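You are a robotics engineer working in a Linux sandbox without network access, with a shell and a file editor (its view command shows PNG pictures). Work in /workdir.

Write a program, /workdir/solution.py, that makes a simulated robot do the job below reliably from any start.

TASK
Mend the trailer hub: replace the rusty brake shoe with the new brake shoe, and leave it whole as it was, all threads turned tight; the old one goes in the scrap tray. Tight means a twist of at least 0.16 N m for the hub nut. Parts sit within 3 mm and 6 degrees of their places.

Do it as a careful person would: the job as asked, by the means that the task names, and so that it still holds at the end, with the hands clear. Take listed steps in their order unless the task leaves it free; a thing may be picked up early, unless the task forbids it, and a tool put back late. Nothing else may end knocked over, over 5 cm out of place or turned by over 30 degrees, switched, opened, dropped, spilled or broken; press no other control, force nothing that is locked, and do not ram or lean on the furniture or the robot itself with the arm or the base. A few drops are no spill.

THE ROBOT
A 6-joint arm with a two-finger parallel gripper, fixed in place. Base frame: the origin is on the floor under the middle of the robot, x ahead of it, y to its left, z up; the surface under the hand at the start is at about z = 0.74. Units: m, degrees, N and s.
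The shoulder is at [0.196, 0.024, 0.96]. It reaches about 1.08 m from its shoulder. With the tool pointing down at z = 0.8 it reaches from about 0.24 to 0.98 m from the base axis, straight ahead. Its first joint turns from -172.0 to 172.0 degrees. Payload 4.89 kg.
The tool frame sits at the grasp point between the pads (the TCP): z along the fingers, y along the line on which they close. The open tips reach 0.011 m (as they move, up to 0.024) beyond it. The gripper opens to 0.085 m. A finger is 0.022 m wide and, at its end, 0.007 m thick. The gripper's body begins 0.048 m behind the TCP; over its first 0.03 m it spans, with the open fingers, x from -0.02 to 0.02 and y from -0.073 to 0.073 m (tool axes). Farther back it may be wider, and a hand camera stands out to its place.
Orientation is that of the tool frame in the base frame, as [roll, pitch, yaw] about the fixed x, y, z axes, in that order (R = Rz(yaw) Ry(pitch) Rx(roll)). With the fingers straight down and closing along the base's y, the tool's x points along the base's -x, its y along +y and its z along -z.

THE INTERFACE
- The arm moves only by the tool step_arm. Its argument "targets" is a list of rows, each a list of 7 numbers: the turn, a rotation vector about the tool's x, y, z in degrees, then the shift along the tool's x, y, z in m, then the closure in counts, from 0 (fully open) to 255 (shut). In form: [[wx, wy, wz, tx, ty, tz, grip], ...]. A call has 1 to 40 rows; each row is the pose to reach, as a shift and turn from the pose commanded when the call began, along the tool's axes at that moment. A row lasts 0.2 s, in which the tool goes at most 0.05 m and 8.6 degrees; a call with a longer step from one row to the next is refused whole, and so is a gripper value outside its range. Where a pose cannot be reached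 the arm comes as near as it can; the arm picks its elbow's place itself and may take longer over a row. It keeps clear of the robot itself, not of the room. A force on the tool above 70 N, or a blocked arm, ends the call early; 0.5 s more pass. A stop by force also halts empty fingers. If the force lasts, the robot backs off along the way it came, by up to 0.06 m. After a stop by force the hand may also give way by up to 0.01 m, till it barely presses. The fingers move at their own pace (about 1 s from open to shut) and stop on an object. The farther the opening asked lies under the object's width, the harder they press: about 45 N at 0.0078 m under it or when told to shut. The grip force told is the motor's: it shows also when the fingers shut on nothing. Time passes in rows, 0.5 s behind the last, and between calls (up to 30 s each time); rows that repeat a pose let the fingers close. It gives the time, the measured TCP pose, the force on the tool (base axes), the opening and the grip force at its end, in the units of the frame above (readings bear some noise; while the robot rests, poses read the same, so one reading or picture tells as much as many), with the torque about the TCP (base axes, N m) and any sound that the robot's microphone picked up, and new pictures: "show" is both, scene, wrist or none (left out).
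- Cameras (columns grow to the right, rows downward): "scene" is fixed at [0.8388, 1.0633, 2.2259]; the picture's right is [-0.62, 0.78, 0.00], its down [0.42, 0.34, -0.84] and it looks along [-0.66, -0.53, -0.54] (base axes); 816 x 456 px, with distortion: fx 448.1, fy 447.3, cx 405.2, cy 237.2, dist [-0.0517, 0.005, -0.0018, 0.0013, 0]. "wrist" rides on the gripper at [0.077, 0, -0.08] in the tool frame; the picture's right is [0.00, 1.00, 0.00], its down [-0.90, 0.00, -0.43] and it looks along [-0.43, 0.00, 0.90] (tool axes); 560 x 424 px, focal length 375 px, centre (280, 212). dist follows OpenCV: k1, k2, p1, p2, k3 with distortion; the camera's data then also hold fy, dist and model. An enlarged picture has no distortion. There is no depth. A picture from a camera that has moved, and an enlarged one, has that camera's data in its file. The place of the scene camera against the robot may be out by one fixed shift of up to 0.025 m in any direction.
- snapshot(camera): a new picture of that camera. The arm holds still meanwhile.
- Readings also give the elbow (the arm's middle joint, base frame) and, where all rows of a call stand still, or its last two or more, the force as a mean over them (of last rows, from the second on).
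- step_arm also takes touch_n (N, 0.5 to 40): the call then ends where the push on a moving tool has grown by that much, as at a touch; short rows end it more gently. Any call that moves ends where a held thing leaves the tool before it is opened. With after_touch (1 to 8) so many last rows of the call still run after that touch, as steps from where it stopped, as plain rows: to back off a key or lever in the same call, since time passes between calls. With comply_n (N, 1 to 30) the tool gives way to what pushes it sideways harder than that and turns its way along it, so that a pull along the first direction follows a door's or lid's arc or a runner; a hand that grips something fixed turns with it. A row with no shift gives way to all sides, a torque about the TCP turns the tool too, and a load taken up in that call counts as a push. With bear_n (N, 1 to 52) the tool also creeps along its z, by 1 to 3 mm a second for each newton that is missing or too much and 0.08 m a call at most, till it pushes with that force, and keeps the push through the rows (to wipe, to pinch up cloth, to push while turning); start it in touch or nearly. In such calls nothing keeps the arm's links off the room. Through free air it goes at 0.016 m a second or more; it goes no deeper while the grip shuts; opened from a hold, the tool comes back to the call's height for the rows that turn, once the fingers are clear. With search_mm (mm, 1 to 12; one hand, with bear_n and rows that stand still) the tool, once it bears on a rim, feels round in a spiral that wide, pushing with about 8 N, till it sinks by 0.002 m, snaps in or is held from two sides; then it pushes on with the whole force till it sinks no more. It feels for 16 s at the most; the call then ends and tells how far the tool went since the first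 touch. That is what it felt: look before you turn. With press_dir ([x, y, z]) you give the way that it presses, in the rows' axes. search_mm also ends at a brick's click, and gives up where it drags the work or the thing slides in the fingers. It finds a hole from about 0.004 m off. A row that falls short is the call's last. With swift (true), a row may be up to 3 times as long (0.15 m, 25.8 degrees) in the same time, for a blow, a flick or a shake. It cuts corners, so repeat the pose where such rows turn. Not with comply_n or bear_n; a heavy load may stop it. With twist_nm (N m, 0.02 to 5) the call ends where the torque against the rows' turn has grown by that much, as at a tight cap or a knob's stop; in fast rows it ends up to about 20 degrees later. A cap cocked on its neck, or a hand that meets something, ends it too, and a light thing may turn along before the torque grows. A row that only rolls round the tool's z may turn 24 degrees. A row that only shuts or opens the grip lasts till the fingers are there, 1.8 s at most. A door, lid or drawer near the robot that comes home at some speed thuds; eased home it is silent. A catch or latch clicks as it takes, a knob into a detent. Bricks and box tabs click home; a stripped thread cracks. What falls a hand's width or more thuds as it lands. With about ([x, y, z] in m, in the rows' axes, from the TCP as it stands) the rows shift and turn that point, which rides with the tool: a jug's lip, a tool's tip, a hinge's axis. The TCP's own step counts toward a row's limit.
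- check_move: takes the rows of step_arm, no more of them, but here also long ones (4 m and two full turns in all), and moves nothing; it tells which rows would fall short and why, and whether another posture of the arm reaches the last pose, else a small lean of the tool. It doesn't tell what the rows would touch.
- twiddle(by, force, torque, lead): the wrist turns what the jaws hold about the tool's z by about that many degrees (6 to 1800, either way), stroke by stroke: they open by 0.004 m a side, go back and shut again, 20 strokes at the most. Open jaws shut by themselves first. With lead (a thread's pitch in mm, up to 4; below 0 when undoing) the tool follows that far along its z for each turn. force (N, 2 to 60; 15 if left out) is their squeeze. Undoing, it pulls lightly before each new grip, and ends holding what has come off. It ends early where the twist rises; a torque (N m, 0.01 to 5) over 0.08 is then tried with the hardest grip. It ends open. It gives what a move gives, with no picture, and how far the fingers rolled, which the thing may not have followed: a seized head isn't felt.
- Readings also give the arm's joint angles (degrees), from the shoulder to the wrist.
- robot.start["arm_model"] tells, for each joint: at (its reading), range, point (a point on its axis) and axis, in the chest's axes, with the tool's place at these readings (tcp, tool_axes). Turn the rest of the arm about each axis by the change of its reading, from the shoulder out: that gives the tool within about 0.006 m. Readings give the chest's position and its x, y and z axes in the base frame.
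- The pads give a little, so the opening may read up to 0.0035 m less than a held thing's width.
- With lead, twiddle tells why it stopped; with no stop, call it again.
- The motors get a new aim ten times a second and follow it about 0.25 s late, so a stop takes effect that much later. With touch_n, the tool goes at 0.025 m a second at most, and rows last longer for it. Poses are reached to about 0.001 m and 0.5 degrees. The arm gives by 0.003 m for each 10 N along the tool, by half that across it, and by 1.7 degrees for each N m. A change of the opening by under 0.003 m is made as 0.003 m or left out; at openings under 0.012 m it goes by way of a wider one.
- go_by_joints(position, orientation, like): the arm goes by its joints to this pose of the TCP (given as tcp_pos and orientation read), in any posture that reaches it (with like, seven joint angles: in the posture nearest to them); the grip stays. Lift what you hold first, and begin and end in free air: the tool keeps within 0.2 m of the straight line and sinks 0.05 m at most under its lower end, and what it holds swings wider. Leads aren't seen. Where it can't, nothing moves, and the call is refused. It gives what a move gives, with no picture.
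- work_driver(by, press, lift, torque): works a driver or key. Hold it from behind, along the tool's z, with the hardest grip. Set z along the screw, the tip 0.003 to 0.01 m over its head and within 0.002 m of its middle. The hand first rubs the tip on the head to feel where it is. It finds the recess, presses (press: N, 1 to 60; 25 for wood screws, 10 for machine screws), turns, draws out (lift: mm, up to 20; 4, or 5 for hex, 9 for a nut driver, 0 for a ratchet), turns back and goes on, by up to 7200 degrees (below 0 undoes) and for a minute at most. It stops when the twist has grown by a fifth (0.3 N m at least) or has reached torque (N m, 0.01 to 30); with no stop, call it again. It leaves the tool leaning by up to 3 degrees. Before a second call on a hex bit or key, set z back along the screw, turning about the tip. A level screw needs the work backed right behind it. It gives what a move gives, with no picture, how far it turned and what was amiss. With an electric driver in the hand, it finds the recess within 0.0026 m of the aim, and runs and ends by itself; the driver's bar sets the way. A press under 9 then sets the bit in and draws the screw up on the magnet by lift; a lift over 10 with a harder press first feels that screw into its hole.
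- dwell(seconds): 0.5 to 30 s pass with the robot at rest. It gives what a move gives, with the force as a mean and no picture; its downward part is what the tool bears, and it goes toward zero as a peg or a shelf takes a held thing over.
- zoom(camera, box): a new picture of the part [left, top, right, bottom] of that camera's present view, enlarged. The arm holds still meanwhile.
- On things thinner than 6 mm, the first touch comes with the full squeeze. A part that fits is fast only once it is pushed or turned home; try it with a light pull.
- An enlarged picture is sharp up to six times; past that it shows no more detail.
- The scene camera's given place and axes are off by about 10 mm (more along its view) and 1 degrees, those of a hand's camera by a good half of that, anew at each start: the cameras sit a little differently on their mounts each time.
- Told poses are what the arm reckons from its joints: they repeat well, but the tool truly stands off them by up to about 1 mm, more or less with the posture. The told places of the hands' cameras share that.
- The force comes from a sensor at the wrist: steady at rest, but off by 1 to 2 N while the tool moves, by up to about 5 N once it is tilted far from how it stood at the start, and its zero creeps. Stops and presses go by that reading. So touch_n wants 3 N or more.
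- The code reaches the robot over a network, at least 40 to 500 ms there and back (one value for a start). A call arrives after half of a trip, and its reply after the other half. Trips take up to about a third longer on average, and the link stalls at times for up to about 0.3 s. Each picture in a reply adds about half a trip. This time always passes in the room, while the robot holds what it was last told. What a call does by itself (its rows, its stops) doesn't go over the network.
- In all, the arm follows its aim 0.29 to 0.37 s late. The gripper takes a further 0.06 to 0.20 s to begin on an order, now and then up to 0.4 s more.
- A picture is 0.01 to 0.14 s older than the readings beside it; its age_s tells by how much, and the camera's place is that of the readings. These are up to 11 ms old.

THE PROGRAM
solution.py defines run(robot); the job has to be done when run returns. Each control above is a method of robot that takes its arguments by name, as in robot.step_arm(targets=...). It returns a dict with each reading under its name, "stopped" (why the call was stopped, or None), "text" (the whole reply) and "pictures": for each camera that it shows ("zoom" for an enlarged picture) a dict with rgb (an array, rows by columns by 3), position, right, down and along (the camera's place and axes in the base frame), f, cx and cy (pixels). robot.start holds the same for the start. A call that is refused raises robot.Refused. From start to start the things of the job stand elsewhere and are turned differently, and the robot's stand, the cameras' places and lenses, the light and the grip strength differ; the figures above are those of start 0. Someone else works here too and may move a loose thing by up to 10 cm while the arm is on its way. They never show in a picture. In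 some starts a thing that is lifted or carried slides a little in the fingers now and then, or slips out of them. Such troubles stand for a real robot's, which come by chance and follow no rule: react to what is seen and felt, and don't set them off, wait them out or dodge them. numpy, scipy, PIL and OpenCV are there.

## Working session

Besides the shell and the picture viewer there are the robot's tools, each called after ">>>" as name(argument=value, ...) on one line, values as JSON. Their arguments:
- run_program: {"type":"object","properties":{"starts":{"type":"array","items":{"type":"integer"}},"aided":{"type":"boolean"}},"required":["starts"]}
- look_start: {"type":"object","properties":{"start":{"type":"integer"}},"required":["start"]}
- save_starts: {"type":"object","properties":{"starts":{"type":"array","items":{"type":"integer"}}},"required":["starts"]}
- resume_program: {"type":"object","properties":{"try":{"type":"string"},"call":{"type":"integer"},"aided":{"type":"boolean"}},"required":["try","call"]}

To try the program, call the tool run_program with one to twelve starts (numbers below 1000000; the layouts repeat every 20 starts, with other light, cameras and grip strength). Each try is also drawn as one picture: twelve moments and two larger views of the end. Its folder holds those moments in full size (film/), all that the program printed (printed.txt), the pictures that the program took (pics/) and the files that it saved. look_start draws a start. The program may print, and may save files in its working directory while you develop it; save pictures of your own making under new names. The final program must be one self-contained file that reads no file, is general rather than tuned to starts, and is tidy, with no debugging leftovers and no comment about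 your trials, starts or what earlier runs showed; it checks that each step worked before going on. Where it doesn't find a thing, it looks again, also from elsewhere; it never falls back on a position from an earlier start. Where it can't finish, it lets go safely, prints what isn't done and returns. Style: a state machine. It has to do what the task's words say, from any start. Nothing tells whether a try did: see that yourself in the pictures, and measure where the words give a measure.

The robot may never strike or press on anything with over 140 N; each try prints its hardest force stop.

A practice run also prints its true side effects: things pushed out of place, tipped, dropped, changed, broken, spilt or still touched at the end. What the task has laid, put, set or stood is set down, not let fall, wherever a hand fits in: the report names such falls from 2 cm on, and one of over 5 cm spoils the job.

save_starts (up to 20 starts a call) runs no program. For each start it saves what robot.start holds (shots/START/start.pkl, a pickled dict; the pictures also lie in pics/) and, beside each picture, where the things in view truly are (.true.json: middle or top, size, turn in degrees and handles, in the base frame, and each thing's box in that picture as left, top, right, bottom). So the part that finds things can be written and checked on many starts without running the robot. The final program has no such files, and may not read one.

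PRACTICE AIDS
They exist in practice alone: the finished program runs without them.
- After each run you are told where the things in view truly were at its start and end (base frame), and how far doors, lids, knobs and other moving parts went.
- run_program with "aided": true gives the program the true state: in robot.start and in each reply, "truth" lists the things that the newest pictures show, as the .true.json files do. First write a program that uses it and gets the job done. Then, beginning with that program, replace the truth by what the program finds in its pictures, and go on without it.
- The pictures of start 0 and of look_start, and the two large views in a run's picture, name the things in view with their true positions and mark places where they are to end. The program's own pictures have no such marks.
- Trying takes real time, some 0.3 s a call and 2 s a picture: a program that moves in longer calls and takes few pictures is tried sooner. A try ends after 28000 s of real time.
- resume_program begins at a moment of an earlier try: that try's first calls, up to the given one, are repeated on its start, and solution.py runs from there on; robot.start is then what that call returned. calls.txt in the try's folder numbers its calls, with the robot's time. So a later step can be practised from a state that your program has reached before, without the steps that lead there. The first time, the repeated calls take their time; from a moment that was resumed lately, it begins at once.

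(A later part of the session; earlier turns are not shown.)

```bash
cd /workdir && ls -la . src runs | head -120 && cat src/a_base.py src/b_vision.py
```

```text
.:
total 13252
drwxr-xr-x  7 agent agent    4096 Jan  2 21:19 .
drwxr-xr-x 22 root  root     4096 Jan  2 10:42 ..
-rw-r--r--  1 agent agent    6687 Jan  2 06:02 arm.py
-rw-r--r--  1 agent agent    6808 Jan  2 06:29 arm_dbg.py
-rw-r--r--  1 agent agent   10696 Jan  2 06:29 collect.py
-rw-r--r--  1 agent agent     534 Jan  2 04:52 e0.py
-rw-r--r--  1 agent agent     588 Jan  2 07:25 e1.py
-rw-r--r--  1 agent agent    4949 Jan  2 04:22 lib.py
-rw-r--r--  1 agent agent 1600291 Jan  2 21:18 m.png
-rw-r--r--  1 agent agent 3261312 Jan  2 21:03 m0.png
-rw-r--r--  1 agent agent     564 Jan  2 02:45 mont.py
-rw-r--r--  1 agent agent     466 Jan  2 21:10 mounts.pkl
-rw-r--r--  1 agent agent    1744 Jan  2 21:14 o1.txt
-rw-r--r--  1 agent agent    1705 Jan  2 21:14 o2.txt
-rw-r--r--  1 agent agent    1052 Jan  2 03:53 ortho.py
drwxr-xr-x  2 agent agent    4096 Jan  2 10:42 pics
-rw-r--r--  1 agent agent     492 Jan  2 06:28 pk.py
drwxr-xr-x 33 agent agent    4096 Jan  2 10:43 runs
-rw-r--r--  1 agent agent 3490975 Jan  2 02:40 sheet.png
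-rw-r--r--  1 agent agent     809 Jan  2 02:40 sheet.py
-rw-r--r--  1 agent agent 5048170 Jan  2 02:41 sheet2.png
-rw-r--r--  1 agent agent     590 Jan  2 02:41 sheet2.py
drwxr-xr-x 22 agent agent    4096 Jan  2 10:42 shots
-rw-r--r--  1 agent agent    6071 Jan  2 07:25 solution.py
drwxr-xr-x  2 agent agent    4096 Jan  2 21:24 src
drwxr-xr-x  3 agent agent    4096 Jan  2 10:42 start0
-rw-r--r--  1 agent agent    3531 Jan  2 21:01 t1.py
-rw-r--r--  1 agent agent    2292 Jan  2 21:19 t10.py
-rw-r--r--  1 agent agent    2687 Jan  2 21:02 t2.py
-rw-r--r--  1 agent agent     740 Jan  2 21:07 t3.py
-rw-r--r--  1 agent agent    2470 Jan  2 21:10 t4.py
-rw-r--r--  1 agent agent    1383 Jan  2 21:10 t5.py
-rw-r--r--  1 agent agent    2880 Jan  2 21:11 t6.py
-rw-r--r--  1 agent agent    2969 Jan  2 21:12 t7.py
-rw-r--r--  1 agent agent    4188 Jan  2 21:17 t8.py
-rw-r--r--  1 agent agent    1798 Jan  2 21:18 t9.py

runs:
total 132
drwxr-xr-x 33 agent agent 4096 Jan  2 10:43 .
drwxr-xr-x  7 agent agent 4096 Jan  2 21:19 ..
drwxr-xr-x  2 agent agent 4096 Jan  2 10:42 002_start0
drwxr-xr-x  2 agent agent 4096 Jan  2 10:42 003_start0
drwxr-xr-x  2 agent agent 4096 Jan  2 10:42 004_start0
drwxr-xr-x  2 agent agent 4096 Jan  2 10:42 005_start0
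drwxr-xr-x  2 agent agent 4096 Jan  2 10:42 006_start0
drwxr-xr-x  2 agent agent 4096 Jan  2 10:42 007_start0
drwxr-xr-x  2 agent agent 4096 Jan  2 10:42 008_start0
drwxr-xr-x  2 agent agent 4096 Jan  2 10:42 009_start0
drwxr-xr-x  2 agent agent 4096 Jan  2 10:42 010_start0
drwxr-xr-x  2 agent agent 4096 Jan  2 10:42 011_start0
drwxr-xr-x  2 agent agent 4096 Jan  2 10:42 012_start0
drwxr-xr-x  2 agent agent 4096 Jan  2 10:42 013_start0
drwxr-xr-x  2 agent agent 4096 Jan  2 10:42 014_start0
drwxr-xr-x  2 agent agent 4096 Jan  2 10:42 015_start0
drwxr-xr-x  2 agent agent 4096 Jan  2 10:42 016_start0
drwxr-xr-x  2 agent agent 4096 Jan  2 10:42 017_start0
drwxr-xr-x  2 agent agent 4096 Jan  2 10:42 018_start0
drwxr-xr-x  2 agent agent 4096 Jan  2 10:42 019_start0
drwxr-xr-x  2 agent agent 4096 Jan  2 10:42 020_start0
drwxr-xr-x  2 agent agent 4096 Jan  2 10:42 021_start0
drwxr-xr-x  2 agent agent 4096 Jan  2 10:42 022_start0
drwxr-xr-x  2 agent agent 4096 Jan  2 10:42 023_start0
drwxr-xr-x  2 agent agent 4096 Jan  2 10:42 024_start0
drwxr-xr-x  2 agent agent 4096 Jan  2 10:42 025_start0
drwxr-xr-x  2 agent agent 4096 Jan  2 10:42 026_start0
drwxr-xr-x  2 agent agent 4096 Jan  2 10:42 027_start0
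drwxr-xr-x  2 agent agent 4096 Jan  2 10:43 028_start1
drwxr-xr-x  2 agent agent 4096 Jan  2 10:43 029_start1
drwxr-xr-x  2 agent agent 4096 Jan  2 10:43 029_start14
drwxr-xr-x  2 agent agent 4096 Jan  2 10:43 030_start0
drwxr-xr-x  2 agent agent 4096 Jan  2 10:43 031_start0

src:
total 48
drwxr-xr-x 2 agent agent  4096 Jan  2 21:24 .
drwxr-xr-x 7 agent agent  4096 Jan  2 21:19 ..
-rw-r--r-- 1 agent agent  2652 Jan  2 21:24 a_base.py
-rw-r--r-- 1 agent agent  9291 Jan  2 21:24 b_vision.py
-rw-r--r-- 1 agent agent 12184 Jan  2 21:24 c_parts.py
-rw-r--r-- 1 agent agent  8255 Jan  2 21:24 d_arm.py
"""Replaces the rusty brake shoe of a trailer hub and puts the hub together again.

The wrist camera finds every part by fitting its outline to the pictures. A state
machine takes the parts in turn, and looks at each again after it has moved it.
"""
from dataclasses import dataclass
from enum import Enum, auto
from itertools import product

import cv2
import numpy as np
from scipy.optimize import least_squares
from scipy.spatial.transform import Rotation

UP = np.array([0.0, 0.0, 1.0])
LEVEL = np.eye(3)


class Trouble(Exception):
    """A step did not work; the part has to be looked at again."""


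class Dropped(Trouble):
    """The held part has left the fingers."""


class GiveUp(Exception):
    """The job cannot be finished."""


# ---------------------------------------------------------------- geometry

def wrap(angle, period=360.0):
    return (angle + period / 2) % period - period / 2


def polar(radius, angle, z=0.0):
    return np.array([radius * np.cos(np.radians(angle)), radius * np.sin(np.radians(angle)), z])


def heading(vector):
    return float(np.degrees(np.arctan2(vector[1], vector[0])))


def span(a, b):
    """Level distance between points."""
    return np.linalg.norm((np.asarray(a) - b)[..., :2], axis=-1)


def at_height(point, z):
    return np.array([point[0], point[1], z])


def turn(axis, angle):
    return Rotation.from_euler(axis, angle, degrees=True).as_matrix()


def down(yaw, lean=0.0):
    """Fingers down, the camera on the side of yaw; lean swings the fingertips to that side."""
    return turn("z", yaw) @ turn("x", 180) @ turn("y", lean)


def yaw_of(axes):
    """The side on which the camera stands, for these tool axes."""
    return heading(axes[:, 1]) + 90


@dataclass
class Pose:
    """Where a thing is; match is the share of its outline that the pictures bear out."""
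    centre: np.ndarray
    axes: np.ndarray
    match: float = 0.0
    score: float = 0.0

    @property
    def yaw(self):
        return heading(self.axes[:, 0])

    @property
    def tilt(self):
        return float(np.degrees(np.arccos(np.clip(self.axes[2, 2], -1, 1))))

    def point(self, local):
        return self.centre + np.asarray(local) @ self.axes.T

    def local(self, point):
        return (point - self.centre) @ self.axes

    def carry(self, local):
        return Pose(self.point(local.centre), self.axes @ local.axes)

    def relate(self, pose):
        return Pose(self.local(pose.centre), self.axes.T @ pose.axes)

    def shifted(self, shift):
        return Pose(self.centre + shift, self.axes)


def upright(centre, yaw=0.0):
    return Pose(np.array(centre, float), turn("z", yaw))


# ---------------------------------------------------------------- pictures

HUES = {"red": (0, 16), "rust": (15, 10), "copper": (22, 16), "gold": (47, 18), "green": (131, 35), "blue": (219, 25)}


class View:
    """A picture and its camera; mount corrects the camera's told place and axes."""

    def __init__(self, picture, mount=np.zeros(6)):
        self.picture = picture
        self.focal = np.array([picture["f"], picture.get("fy", picture["f"])])
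        self.middle = np.array([picture["cx"], picture["cy"]]) - 0.5
        self.maps = {}
        self.remount(mount)

    def remount(self, mount):
        told = np.array([self.picture[name] for name in ("right", "down", "along")]).T
        self.position = self.picture["position"] + told @ mount[:3]
        self.axes = told @ Rotation.from_rotvec(mount[3:]).as_matrix()

    def project(self, points):
        seen = (points - self.position.astype(points.dtype)) @ self.axes.astype(points.dtype)
        return seen[..., :2] / np.maximum(seen[..., 2:], 0.01) * self.focal.astype("f4") + self.middle.astype("f4")

    def rays(self, pixels):
        """The lines of sight through pixels, scaled to a fall of one metre."""
        rays = np.c_[(pixels - self.middle) / self.focal, np.ones(len(pixels))] @ self.axes.T
        return rays / np.maximum(-rays[:, 2:], 1e-3)

    def map(self, colour):
        """How much of a colour each pixel has; "light" is plain brightness."""
        if not self.maps:
            rgb = cv2.GaussianBlur(self.picture["rgb"].astype("f4") / 255, (0, 0), 0.6)
            most, least = rgb.max(2), rgb.min(2)
            greys = rgb[(most - least < 0.3 * most) & (most > 0.15) & (most < 0.9)]
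            if len(greys) > 1000:
                rgb /= np.median(greys / greys.mean(1, keepdims=True), axis=0)
            self.maps = {"light": rgb.mean(2), "chroma": rgb.max(2) - rgb.min(2),
                         "hue": cv2.cvtColor(rgb, cv2.COLOR_RGB2HSV)[..., 0]}
        if colour == "brass":
            return self.map("gold") + self.map("light")
        if colour not in self.maps:
            hue, width = HUES[colour]
            self.maps[colour] = self.maps["chroma"] * np.clip(1.5 - 1.5 * abs(wrap(self.maps["hue"] - hue)) / width, 0, 1)
        return self.maps[colour]

    def sample(self, colour, points):
        """The colour's amount at a table of points; NaN outside the picture."""
        pixels = np.ascontiguousarray(self.project(points), "f4")
        return cv2.remap(self.map(colour), pixels, None, cv2.INTER_LINEAR, borderValue=np.nan)


# An outline is a table of edge samples: the point, the way in which the colour
# falls off, the normals of the two faces that meet there, and whether it shows
# only as a silhouette.

def edges(points, outward, face, other=None, silhouette=False):
    columns = np.broadcast_arrays(points, outward, face, face if other is None else other)
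    return np.c_[np.hstack(columns), np.full(len(points), silhouette)].astype("f4")


def spokes(count, first=0.0, last=360.0):
    return np.array([polar(1, first + (last - first) * (k + 0.5) / count) for k in range(count)])


def ring(radius, z, count, arc=(0, 360), hole=False, centre=0):
    """A circle on a face that looks up."""
    way = spokes(count, *arc)
    return edges(way * radius + z * UP + centre, -way if hole else way, UP)


def polygon(sides, across, z, count):
    """A regular polygon on a face that looks up, with a flat towards x."""
    half = across / 2 * np.tan(np.pi / sides)
    side = edges(np.array([[across / 2, y, z] for y in np.linspace(-0.85, 0.85, count) * half]), [1, 0, 0], UP)
    return np.vstack([moved(side, turn("z", 360 * k / sides)) for k in range(sides)])


def cylinder(radius, length, count, levels, ends=True):
    """The silhouette of a cylinder about z."""
    way = spokes(count)
    before, after = way @ turn("z", 180 / count), way @ turn("z", -180 / count)
    parts = [edges(way * radius + z * UP, way, before, after, True)
             for z in (np.arange(levels) + 0.5) / levels * length - length / 2]
    for end in (UP, -UP) if ends else ():
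        parts.append(edges(way * radius + end * length / 2, (way + end) / np.sqrt(2), end, way, True))
    return np.vstack(parts)


def moved(outline, axes, shift=0):
    result = outline.copy()
    result[:, :12] = (outline[:, :12].reshape(-1, 3) @ axes.T).reshape(-1, 12)
    result[:, :3] += shift
    return result


def both_faces(*outlines):
    top = np.vstack(outlines)
    return np.vstack([top, moved(top, turn("x", 180))])


def rate(view, colour, outline, centres, axes, probe):
    """Score and match of an outline at many poses, by the fall of colour across its edges."""
    axes = np.asarray(axes, "f4")
    centres = np.asarray(centres, "f4")
    rays = np.einsum("...j,...jk->...k", view.position.astype("f4") - centres, axes)
    first, second = (rays @ outline[:, k:k + 3].T > (outline[:, :3] * outline[:, k:k + 3]).sum(1) for k in (6, 9))
    live = np.where(outline[:, 12] > 0, first ^ second, first & second)
    used = live.any(0)
    if not used.any():
        return np.zeros(len(centres)), np.zeros(len(centres))
    live, outline = live[:, used], outline[used]
    inner, outer = (view.sample(colour, centres[:, None] + (outline[:, :3] + side * outline[:, 3:6]) @ axes.swapaxes(-1, -2))
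                    for side in (-probe, probe))
    fall = np.nan_to_num(inner - outer) * live
    count = np.maximum(live.sum(1), 1)
    return (fall / np.sqrt(abs(fall) + 0.03)).sum(1) / count, (fall > 0.035).sum(1) / count


def fit(views, colour, outline, pose, shift=0.002, rise=0.0, spin=0.0, tilt=0.0, rounds=16):
    """Refines a pose by the cross-entropy method; the spreads say what may change."""
    random = np.random.default_rng(1)
    ray = views[-1].position - pose.centre
    ways = np.array([[1, 0, 0], [0, 1, 0], ray / ray[2]])
    spread = np.r_[shift, shift, rise, np.radians([tilt, tilt, spin])]
    fine = 1.1 * np.linalg.norm(ray) / views[-1].focal[0]

    def judge(steps, probe):
        steps = steps * spread
        centres = pose.centre + steps[:, :3] @ ways
        axes = Rotation.from_rotvec(steps[:, 3:]).as_matrix() @ pose.axes
        score, match = np.mean([rate(view, colour, outline, centres, axes, probe) for view in views], axis=0)
        return centres, axes, match, score

    mean, cover = np.zeros(6), np.eye(6)
    for probe in np.geomspace(max(fine, min(shift, 0.0015)), fine, rounds):
        steps = mean + random.standard_normal((160, 6)) @ np.linalg.cholesky(cover).T
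        steps[0] = mean
        best = steps[np.argsort(-judge(steps, float(probe))[3])[:20]]
        cover = 0.3 * cover + 0.7 * (best - mean).T @ (best - mean) / len(best) + 1e-6 * np.eye(6)
        mean = best.mean(0)
    return Pose(*(value[0] for value in judge(mean[None], float(fine))))


def search(view, part, levels, possible):
    """The likeliest poses of a part in a picture, at rest on one of the levels."""
    scale = view.focal[0] * -view.axes[2, 2] / (view.position[2] - levels[0])
    amount, stride = view.map(part.colour), max(1, round(part.grain * scale))
    blobs = np.subtract(*(cv2.GaussianBlur(amount, (0, 0), k * part.blob * scale) for k in (1, 2.5)))[::stride, ::stride]
    rests = [(turn("z", yaw) @ axes, height) for axes, height, yaws in part.rests for yaw in yaws]
    order = np.argsort(-blobs, axis=None)[:60000 // len(rests)]
    rays = view.rays(np.column_stack(np.unravel_index(order, blobs.shape)[::-1]) * stride)
    guesses = []
    for level in levels:
        for axes, height in rests:
            anchor = axes @ part.anchor
            points = view.position + rays * (view.position[2] - level - height - anchor[2])
            centres = points[possible(points, level)][:30000] - anchor
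            if len(centres):
                scores = rate(view, part.colour, part.outline_at(axes), centres, axes, 0.7 * part.grain)[0]
                for _ in range(2):
                    best = scores.argmax()
                    guesses.append(Pose(centres[best], axes, score=scores[best]))
                    scores[span(centres, centres[best]) < 0.015] = -1
    chosen = []
    for guess in sorted(guesses, key=lambda pose: -pose.score):
        if len(chosen) < 8 and sum(span(guess.centre, other.centre) < 0.015 for other in chosen) < 4:
            chosen.append(guess)
    poses = [part.fit([view], guess, part.grain, 0.002, 4, 4) for guess in chosen]
    return sorted(poses, key=lambda pose: -pose.score)


def calibrate(sightings, guess):
    """The camera's mount and a fixed thing's pose, from (view, point on the thing, pixel)."""
    def misses(values):
        pose = upright([*values[6:8], guess.centre[2]], values[8])
        for view in {view for view, _, _ in sightings}:
            view.remount(values[:6])
        return np.r_[np.ravel([view.project(pose.point(point)) - pixel for view, point, pixel in sightings]),
                     values[:3] / 0.05, values[3:6] / 0.05]

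    found = least_squares(misses, np.r_[np.zeros(6), guess.centre[:2], guess.yaw], loss="soft_l1", f_scale=0.3,
                          x_scale=[0.001] * 3 + [0.005] * 3 + [0.001, 0.001, 1]).x
    return found[:6], upright([*found[6:8], guess.centre[2]], found[8]), float(np.sqrt(np.mean(misses(found) ** 2)))
```

```bash
cd /workdir && cat src/c_parts.py src/d_arm.py
```

```text
# ---------------------------------------------------------------- parts

FULL_OPENING = 0.0853
BOLT_HOLES = spokes(4) * 0.05
ON_SIDE = turn("y", 90)


def tip_reach(opening):
    """How far the fingertips stand beyond the TCP at this opening."""
    return 0.024 - 0.935 * (0.05715 - np.sqrt(0.05715 ** 2 - (opening / 2 - 0.005) ** 2))


@dataclass
class Grasp:
    tool: Pose
    width: float
    opening: float
    cost: float = 0.0
    fits: bool = True       # the part can be put on its seat from this grasp


def pinch(point, axes, width, opening, cost=0.0, fits=True):
    """The grasp whose fingertips close on a point."""
    return Grasp(Pose(point - axes[:, 2] * tip_reach(width), axes), width, opening, cost, fits)


class Part:
    """A round part, with z along its axis. Subclasses hold the measures of each kind."""
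    name = colour = outline = side_outline = None
    home = (0, 0, 0, 0)     # x, y, z and yaw of its seat in the brake's frame
    spot = (0, 0)           # where it waits on the pan, in the hub's frame
    radius = foot = top = 0.0
    width = opening = 0.0   # of the jaws, holding it and on their way in
    tip = 0.0               # height of the fingertips over its centre
    ahead = 0.0             # how far it sits in front of the TCP
    entry = 0.0             # height over its seat at which it meets its pin
    proud = 0.003           # height over its seat at which it may be let go
    play = 0.002            # how far off its seat it may seem in a picture
    press = 0.0             # opening of the fingertips that press it home
    clicks = False
    period = 0              # the turn after which it looks the same; 0 if round
    grain, blob = 0.002, 0.012
    anchor = nose = np.zeros(3)     # the point to look for, and the one to aim with

    def __init__(self):
        self.pose = self.seat = self.hand = None
        self.fast = False

    def mount(self, brake, facing):
        """Sets its seat, and the hand's yaw there."""
        self.pose = self.seat = upright(brake.point(self.home[:3]), brake.yaw + self.home[3])
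        self.hand = brake.yaw if self.ahead else facing

    @property
    def rests(self):
        """Axes, height and yaws of the ways in which it can lie."""
        rests = [(LEVEL, self.foot, np.arange(0, self.period or 1, np.degrees(1.5 * self.grain / self.radius)))]
        if self.side_outline is not None:
            rests.append((ON_SIDE, self.width / 2, np.arange(0, 180, 15)))
        return rests

    @property
    def posts(self):
        """Its body as discs: x, y, z of the top, and radius."""
        return np.array([[0, 0, self.top, self.radius]])

    def posts_at(self, pose):
        radii = self.posts[:, 3]
        return np.c_[pose.point(self.posts[:, :3]) + np.outer(radii * np.sin(np.radians(pose.tilt)), UP), radii]

    def outline_at(self, axes):
        return self.outline if self.side_outline is None or abs(axes[2, 2]) > 0.6 else self.side_outline

    def outline_held(self, hold):
        return self.outline

    def fit(self, views, pose, *spreads, **options):
        return fit(views, self.colour, self.outline_at(pose.axes), pose, *spreads, **options)

    def topmost(self, pose):
        """The same pose, told with its upper face up."""
        return pose if pose.tilt <= 90 else Pose(pose.centre, pose.axes @ turn("x", 180), pose.match, pose.score)

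    def grasps(self, pose):
        if pose.tilt > 45:
            return [pinch(pose.centre - 0.004 * UP, down(heading(pose.axes[:, 2]) + half, lean), self.width,
                          min(2 * self.radius + 0.014, FULL_OPENING), 0.0, False) for half in (0, 180) for lean in (0,)]
        first = pose.yaw + 90 if self.period else self.hand
        return [pinch(pose.centre + self.tip * UP - polar(self.ahead, yaw), down(yaw), self.width, self.opening,
                      0.0, pose.tilt < 5) for yaw in first + np.arange(0, 360, self.period or 15)]


class DustCap(Part):
    name, colour = "dust cap", "light"
    home, spot = (0, 0, 0.1245, 0), (-0.245, 0.115)
    radius, foot, top = 0.032, 0.0235, 0.0235
    width, opening, tip = 0.05, 0.07, 0.0025
    entry, proud, press, clicks = 0.017, 0.004, 0.02, True
    grain, blob, anchor = 0.003, 0.02, 0.023 * UP
    outline = np.vstack([ring(0.0237, 0.023, 40),
                         edges(spokes(24) * 0.0311 - 0.0015 * UP, spokes(24), UP, spokes(24)),
                         edges(spokes(24) * 0.0246 - 0.0015 * UP, -spokes(24), UP, spokes(24))])

    def topmost(self, pose):
        return pose


class Nut(Part):
    name, colour = "hub nut", "brass"
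    home, spot = (0, 0, 0.132, 0), (-0.033, 0.142)
    radius, foot, top, period = 0.0175, 0.008, 0.008, 60
    width, opening, tip = 0.03, 0.046, -0.005
    entry, proud = 0.019, 0.009
    pitch = 0.0015
    anchor = 0.008 * UP
    outline = both_faces(polygon(6, 0.03, 0.008, 6), ring(0.0104, 0.008, 24, hole=True))


class Washer(Part):
    name, colour = "thrust washer", "copper"
    home, spot = (0, 0, 0.121, 0), (0.033, 0.142)
    radius, foot, top = 0.019, 0.003, 0.003
    width, opening, tip = 0.038, 0.052, -0.002
    entry = 0.025
    outline = both_faces(ring(0.0185, 0.003, 32), ring(0.0106, 0.003, 24, hole=True))


class Bearing(Part):
    name, colour = "small bearing", "blue"
    home, spot = (0, 0, 0.1105, 0), (-0.16, 0.138)
    radius, foot, top = 0.0235, 0.0075, 0.0075
    width, opening, tip = 0.047, 0.06, -0.0005
    entry, proud, press = 0.04, 0.005, 0.029
    grain, anchor = 0.0015, 0.0065 * UP
    outline = both_faces(ring(0.0198, 0.0065, 32), ring(0.0169, 0.0065, 32, hole=True))


class Drum(Part):
    """Its centre lies in the face that has the bolt holes."""
    name, colour = "brake drum", "light"
    home, spot = (0, 0, 0.0825, 0), (-0.26, -0.045)
    radius, foot, top, period = 0.086, 0.0505, 0.0265, 90
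    width, opening, tip = 0.066, FULL_OPENING, 0.0005
    entry, proud, play = 0.075, 0.004, 0.0025
    grain, blob = 0.004, 0.04
    posts = np.array([[0, 0, 0, 0.086], [0, 0, 0.0265, 0.034]])
    outline = np.vstack([ring(0.0639, 0, 48)] + [ring(0.0056, 0, 8, hole=True, centre=hole) for hole in BOLT_HOLES])

    def grasps(self, pose):
        return [pinch(pose.point(self.tip * UP), pose.axes @ down(yaw), self.width, self.opening)
                for yaw in range(0, 360, 90)]


class SteadyCap(Part):
    name, colour = "steady cap", "green"
    home, spot = (0.06, 0, 0.067, 0), (-0.147, 0.06)
    radius, foot, top = 0.008, 0.005, 0.005
    width, opening, tip, ahead = 0.016, 0.03, -0.0035, 0.003
    entry, proud, press, clicks = 0.01, 0.008, 0.008, True
    blob = 0.005
    outline = side_outline = np.vstack([cylinder(0.0079, 0.0098, 24, 2), both_faces(ring(0.0027, 0.005, 6, hole=True))])


class SteadySpring(Part):
    name, colour = "steady spring", "gold"
    home, spot = (0.06, 0, 0.0545, 0), (-0.133, 0.015)
    radius, foot, top = 0.0063, 0.0065, 0.0065
    width, opening, tip, ahead = 0.0125, 0.021, -0.0035, 0.003
    entry, play = 0.024, 0.003
    grain, blob = 0.0015, 0.005
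    outline = side_outline = cylinder(0.0053, 0.0119, 24, 3)


class ReturnSpring(Part):
    """A coil along x, with a wire at each end that hooks down into a shoe."""
    name, colour = "return spring", "red"
    spot = (0.19, -0.08)
    radius, foot, top, period = 0.045, 0.0165, 0.0055, 180
    width, opening, tip = 0.046, 0.056, -0.002
    entry, proud, play = 0.011, 0.004, 0.003
    coil, blob, nose = 0.0055, 0.006, -0.015 * UP
    rests = [(LEVEL, 0.0055, np.arange(0, 180, 5))] + [
        (turn("x", roll), height, np.arange(0, 360, 5)) for roll, height in ((30, 0.012), (68, 0.0055), (112, 0.0055))]
    posts = np.array([[x, 0, 0.0055, 0.006] for x in np.linspace(-0.018, 0.018, 5)]
                     + [[side * x, 0, -0.0035, 0.003] for side in (-1, 1) for x in (0.028, 0.035, 0.042)])
    outline = np.vstack([moved(cylinder(0.0049, 0.043, 12, 8), ON_SIDE)] + [piece for side in (-1, 1) for piece in (
        moved(cylinder(0.001, 0.018, 8, 4, ends=False), ON_SIDE, [side * 0.0325, 0, -0.0045]),
        moved(cylinder(0.001, 0.012, 8, 4, ends=False), LEVEL, [side * 0.0433, 0, -0.0105]),
        edges(np.array([[side * 0.0433, 0, -0.0165]] * 2), -UP, [0, 1, 0], [0, -1, 0], True))])

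    def __init__(self, side):
        super().__init__()
        self.home = (0, side * 0.0413, 0.0535, 0)

    def topmost(self, pose):
        return pose

    def grasps(self, pose):
        """By the ends of the coil, above the wires; else across the coil, to get it out into the open."""
        tip = max(self.tip, -0.0045 * pose.axes[2, 2] + 0.0022)
        slope = abs(pose.axes[2, 0])
        by_ends = [pinch(pose.centre + tip * UP, down(pose.yaw + side), self.width, self.opening,
                         10 * slope, pose.tilt < 8) for side in (90, -90)]
        across = [pinch(pose.centre - 0.003 * UP, down(pose.yaw + side), 2 * self.coil, 0.024, 2.0, False)
                  for side in (0, 180)]
        return by_ends + across


def shoe_ends(radii, angle, z):
    return np.vstack([edges(np.array([polar(radius, side * angle, z) for radius in radii]),
                            polar(1, side * (angle + 90)), UP) for side in (-1, 1)])


class Shoe(Part):
    """Its centre is that of its arc, and x points to the hole for the steady pin."""
    name, colour = "new brake shoe", "light"
    home, spot = (0, 0, 0.0465, 0), (0.23, 0.04)
    radius, foot, top, period = 0.078, 0.0165, 0.0165, 360
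    width, opening, tip = 0.0067, 0.018, 0.004
    entry, proud, play = 0.028, 0.005, 0.004
    blob, anchor, nose = 0.002, np.array([0.076, 0, 0.0165]), np.array([0.06, 0, 0])
    sides = (20, 32, 44, -20, -44)      # where along the rim to hold it, the best first
    posts = np.array([[*polar(0.0745, angle, 0.0165), 0.005] for angle in range(-66, 67, 6)]
                     + [[*polar(0.061, angle, 0.0015), 0.011] for angle in range(-60, 61, 12)])
    outline = both_faces(ring(0.0737, 0.0165, 40, (-67, 67), hole=True),
                         shoe_ends(np.linspace(0.0745, 0.0772, 4), 67.5, 0.0165),
                         edges(spokes(30, -67, 67) * 0.078 + 0.0165 * UP, spokes(30, -67, 67), UP, -spokes(30, -67, 67)))

    def outline_held(self, hold):
        """The lining and the holes in front of the fingers; the backing plate shines through the holes."""
        way = spokes(12)
        holes = [edges(polar(0.06, angle) + 0.0032 * way + 0.0015 * face, way, face, -way, True)
                 for angle in (-43.5, 0, 43.5) for face in (UP, -UP)]
        outline = np.vstack([ring(0.0737, 0.0165, 40, (-50, 50), hole=True), *holes])
        return outline[hold.point(outline[:, :3])[:, 0] > 0.015]

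    def grasps(self, pose):
        grasps = []
        for (rank, side), way in product(enumerate(self.sides), (-1, 1)):
            yaw = way * (side - 90)
            usual = abs(wrap(self.seat.yaw + yaw - self.hand)) < 90
            grasps.append(pinch(pose.point(polar(0.0742, way * side, self.tip)), pose.axes @ down(yaw), self.width,
                                self.opening, 0.4 * rank + 2 * (not usual), usual and 0 < side < 40))
        return grasps


class RustyShoe(Shoe):
    name, colour = "rusty brake shoe", "rust"
    grain, blob, anchor = 0.003, 0.01, np.array([0.061, 0, 0.0015])
    sides = (-20, -32, 20, -44, 44)
    outline = both_faces(ring(0.0737, 0.0165, 30, (-70, 70)), ring(0.05, 0.0015, 24, (-70, 70), hole=True),
                         shoe_ends(np.linspace(0.052, 0.068, 5), 70, 0.0015))


def box_outline(half, count):
    """The silhouette of a box's upper and lower edges."""
    return both_faces(*(edges(way * half @ way * way + np.outer(np.linspace(-0.8, 0.8, count), np.cross(UP, way) * half)
                              + half[2] * UP, way, UP, way, True) for way in spokes(4, -45, 315)))


class Tray(Part):
    name, colour = "scrap tray", "red"
    half = np.array([0.065, 0.095, 0.015])
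    radius, foot, top, period = 0.115, 0.015, 0.015, 180
    grain, blob = 0.005, 0.04
    posts = np.array([[x, y, 0.015, 0.022] for x in np.linspace(-0.045, 0.045, 5) for y in np.linspace(-0.075, 0.075, 7)])
    outline = box_outline(half, 12)


# ---------------------------------------------------------------- the arm

GIVE = 0.0003   # metres by which the arm yields along the tool, for each newton


class Arm:
    """Moves the tool in the base frame. aim is the pose last commanded, which rows are counted from."""

    def __init__(self, robot):
        self.robot = robot
        self.now = robot.start
        self.aim = self.pose
        self.gap = FULL_OPENING
        self.least_width = None
        self.sounds = ""
        model = robot.start["arm_model"]
        self.base = np.array(model["point"][0]) + robot.start["chest position"]
        self.side_step = abs((np.array(model["tcp"]) - model["point"][0]) @ model["axis"][1])
        self.roll_limit = model["range"][6][1] - 3

    @property
    def pose(self):
        return Pose(np.array(self.now["tcp_pos"], float),
                    Rotation.from_euler("xyz", self.now["orientation"], degrees=True).as_matrix())

    @property
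    def force(self):
        return np.array(self.now["force"], float)

    @property
    def opening(self):
        return self.now["grip_width"]

    @property
    def roll(self):
        return self.now["joint angles"][6]

    def posture(self, place, axes):
        """The angles of the first and the last joint, with the fingers down."""
        swing = heading(place - self.base) - np.degrees(np.arcsin(min(1, self.side_step / span(place, self.base))))
        return swing, wrap(swing + 180 - yaw_of(axes))

    def can_roll(self, tool):
        return abs(self.posture(tool.centre, tool.axes)[1]) < self.roll_limit - 3

    def path(self, places, axes, pace):
        """Poses along a polyline. The tool turns on the level stretches, the way that the wrist's range allows."""
        line = np.vstack([self.aim.centre, *places])
        swing, roll = self.posture(line[-1], axes)
        rough = wrap(swing - self.now["joint angles"][0]) - (roll - self.roll)
        spin = rough + wrap(yaw_of(axes) - yaw_of(self.aim.axes) - rough)
        rest = Rotation.from_matrix(self.aim.axes.T @ turn("z", -spin) @ axes).as_rotvec()
        angle = abs(spin) + np.degrees(np.linalg.norm(rest))
        weights = span(line[1:], line[:-1]) + 1e-9
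        weights[1:-1] += 1e-3
        shares = np.r_[0, np.cumsum(weights)] / weights.sum()
        poses = []
        for start, end, before, after in zip(line, line[1:], shares, shares[1:]):
            count = int(np.ceil(max(np.linalg.norm(end - start) / pace, angle * (after - before) / 8, 1e-6)))
            for step in np.arange(1, count + 1) / count:
                share = before + (after - before) * step
                poses.append(Pose(start + (end - start) * step,
                                  turn("z", spin * share) @ self.aim.axes @ Rotation.from_rotvec(rest * share).as_matrix()))
        return poses

    def row(self, pose, gap):
        local = self.aim.relate(pose)
        closure = int(np.clip(round(255 * (1 - gap / FULL_OPENING)), 0, 255))
        return [*map(float, Rotation.from_matrix(local.axes).as_rotvec(degrees=True)), *map(float, local.centre), closure]

    def take(self, reply):
        self.now = reply
        self.sounds += "".join(line for line in reply["text"].split("\n") if line.startswith("heard"))

    def check_hold(self):
        if self.least_width is not None and self.opening < self.least_width:
            self.least_width = None
            raise Dropped("it has left the fingers")

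    def resync(self):
        self.aim = self.pose.shifted(-GIVE * self.force[2] * UP)

    def send(self, steps, **options):
        """Runs steps of (pose, opening); tells whether a touch ended them."""
        resumed = 0
        while steps:
            batch = steps[:40]
            self.take(self.robot.step_arm(targets=[self.row(*step) for step in batch], **options))
            stopped = self.now["stopped"] or ("out of reach" if "out of reach" in self.now["text"] else "")
            self.aim, self.gap = batch[-1]
            if not stopped:
                self.follow_reading()
                self.check_hold()
                steps = steps[40:]
                continue
            if "touch_n" in options and "touch" in stopped:
                way = batch[-1][0].centre - batch[-2][0].centre
                way /= np.linalg.norm(way)
                self.aim = self.aim.shifted(way * ((self.pose.centre - GIVE * self.force - self.aim.centre) @ way))
                self.check_hold()
                return True
            self.resync()
            self.check_hold()
            resumed += 1
            if "left the tool" not in stopped or resumed > 3:
                raise Trouble(f"the arm was stopped: {stopped}")
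            steps = steps[int(np.argmin([np.linalg.norm(np.divide(self.row(*step)[:6], [8] * 3 + [0.03] * 3))
                                         for step in batch])):]
        return False

    def follow_reading(self):
        """Keeps the aim from drifting away from the readings, while nothing bears on the tool."""
        if np.linalg.norm(self.force) < 3:
            miss = self.aim.relate(self.pose)
            twist = np.clip(Rotation.from_matrix(miss.axes).as_rotvec(), -0.01, 0.01)
            self.aim = self.aim.carry(Pose(0.15 * np.clip(miss.centre, -0.001, 0.001),
                                           Rotation.from_rotvec(0.15 * twist).as_matrix()))

    def go(self, places, axes=None, pace=0.03, gap=None):
        """Goes through free air. A new opening is taken once the first place is passed."""
        poses = self.path(places, self.aim.axes if axes is None else axes, pace)
        first = int(np.argmin([np.linalg.norm(pose.centre - places[0]) for pose in poses])) if len(places) > 1 else 0
        self.send([(pose, self.gap if gap is None or k < first else gap) for k, pose in enumerate(poses)])

    def feel(self, place, way=-UP, force=3.5, pace=0.004):
        """Lines up with place by the reading and goes there along way; tells whether it met something."""
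        miss = place - self.pose.centre
        depth = max(miss @ way, 0.001)
        start = self.aim.shifted(miss - (miss @ way) * way)
        count = int(np.clip(np.ceil(depth / pace), 2, 39))
        return self.send([(start.shifted(way * depth * k / count), self.gap) for k in range(count + 1)], touch_n=force)

    def close(self, width):
        """Closes on a thing of this width, with the full squeeze."""
        gap = max(0.0, width - 0.008) if width != SteadySpring.width else 0.008
        self.send([(self.aim, gap)])
        self.least_width = gap + 0.0015

    def release(self, gap, lift):
        self.least_width = None
        self.send([(pose, gap) for pose in [self.aim] + self.path([self.aim.centre + lift], self.aim.axes, 0.02)])

    def rolled(self, start, angle, lift=0.0):
        """Poses that turn the tool about its axis, anticlockwise from above."""
        count = max(1, int(np.ceil(abs(angle) / 20)))
        return [Pose(start.centre + lift * UP * k / count, start.axes @ turn("z", -angle * k / count))
                for k in range(1, count + 1)]

    def reaches(self, tool):
        if not self.can_roll(tool):
            return False
        poses = self.path([tool.centre + 0.08 * UP, tool.centre], tool.axes, 0.05)
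        poses = poses[::-int(np.ceil(len(poses) / 40))][::-1]
        reply = self.robot.check_move(targets=[self.row(pose, self.gap) for pose in poses])
        return "every row is in reach" in reply["text"]


def hand_points(opening):
    """Points on the fingers, the gripper's body, the camera and the wrist, in the tool's frame."""
    half, tip = opening / 2, tip_reach(opening)
    boxes = [((-0.011, 0.011), (side * half, side * (half + 0.007)), tip) for side in (-1, 1)]
    boxes += [((-0.011, 0.011), (-half - 0.014, half + 0.014), -0.012),
              ((-0.018, 0.018), (-half - 0.03, half + 0.03), -0.03),
              ((-0.02, 0.02), (-0.073, 0.073), -0.048),
              ((0.05, 0.1), (-0.035, 0.035), -0.06),
              ((-0.04, 0.04), (-0.04, 0.04), -0.08),
              ((-0.06, 0.06), (-0.06, 0.06), -0.2),
              ((-0.06, 0.06), (-0.06, 0.06), -0.3)]
    return np.array([[x, y, z] for xs, ys, z in boxes for x in np.linspace(*xs, 5) for y in np.linspace(*ys, 9)])
```

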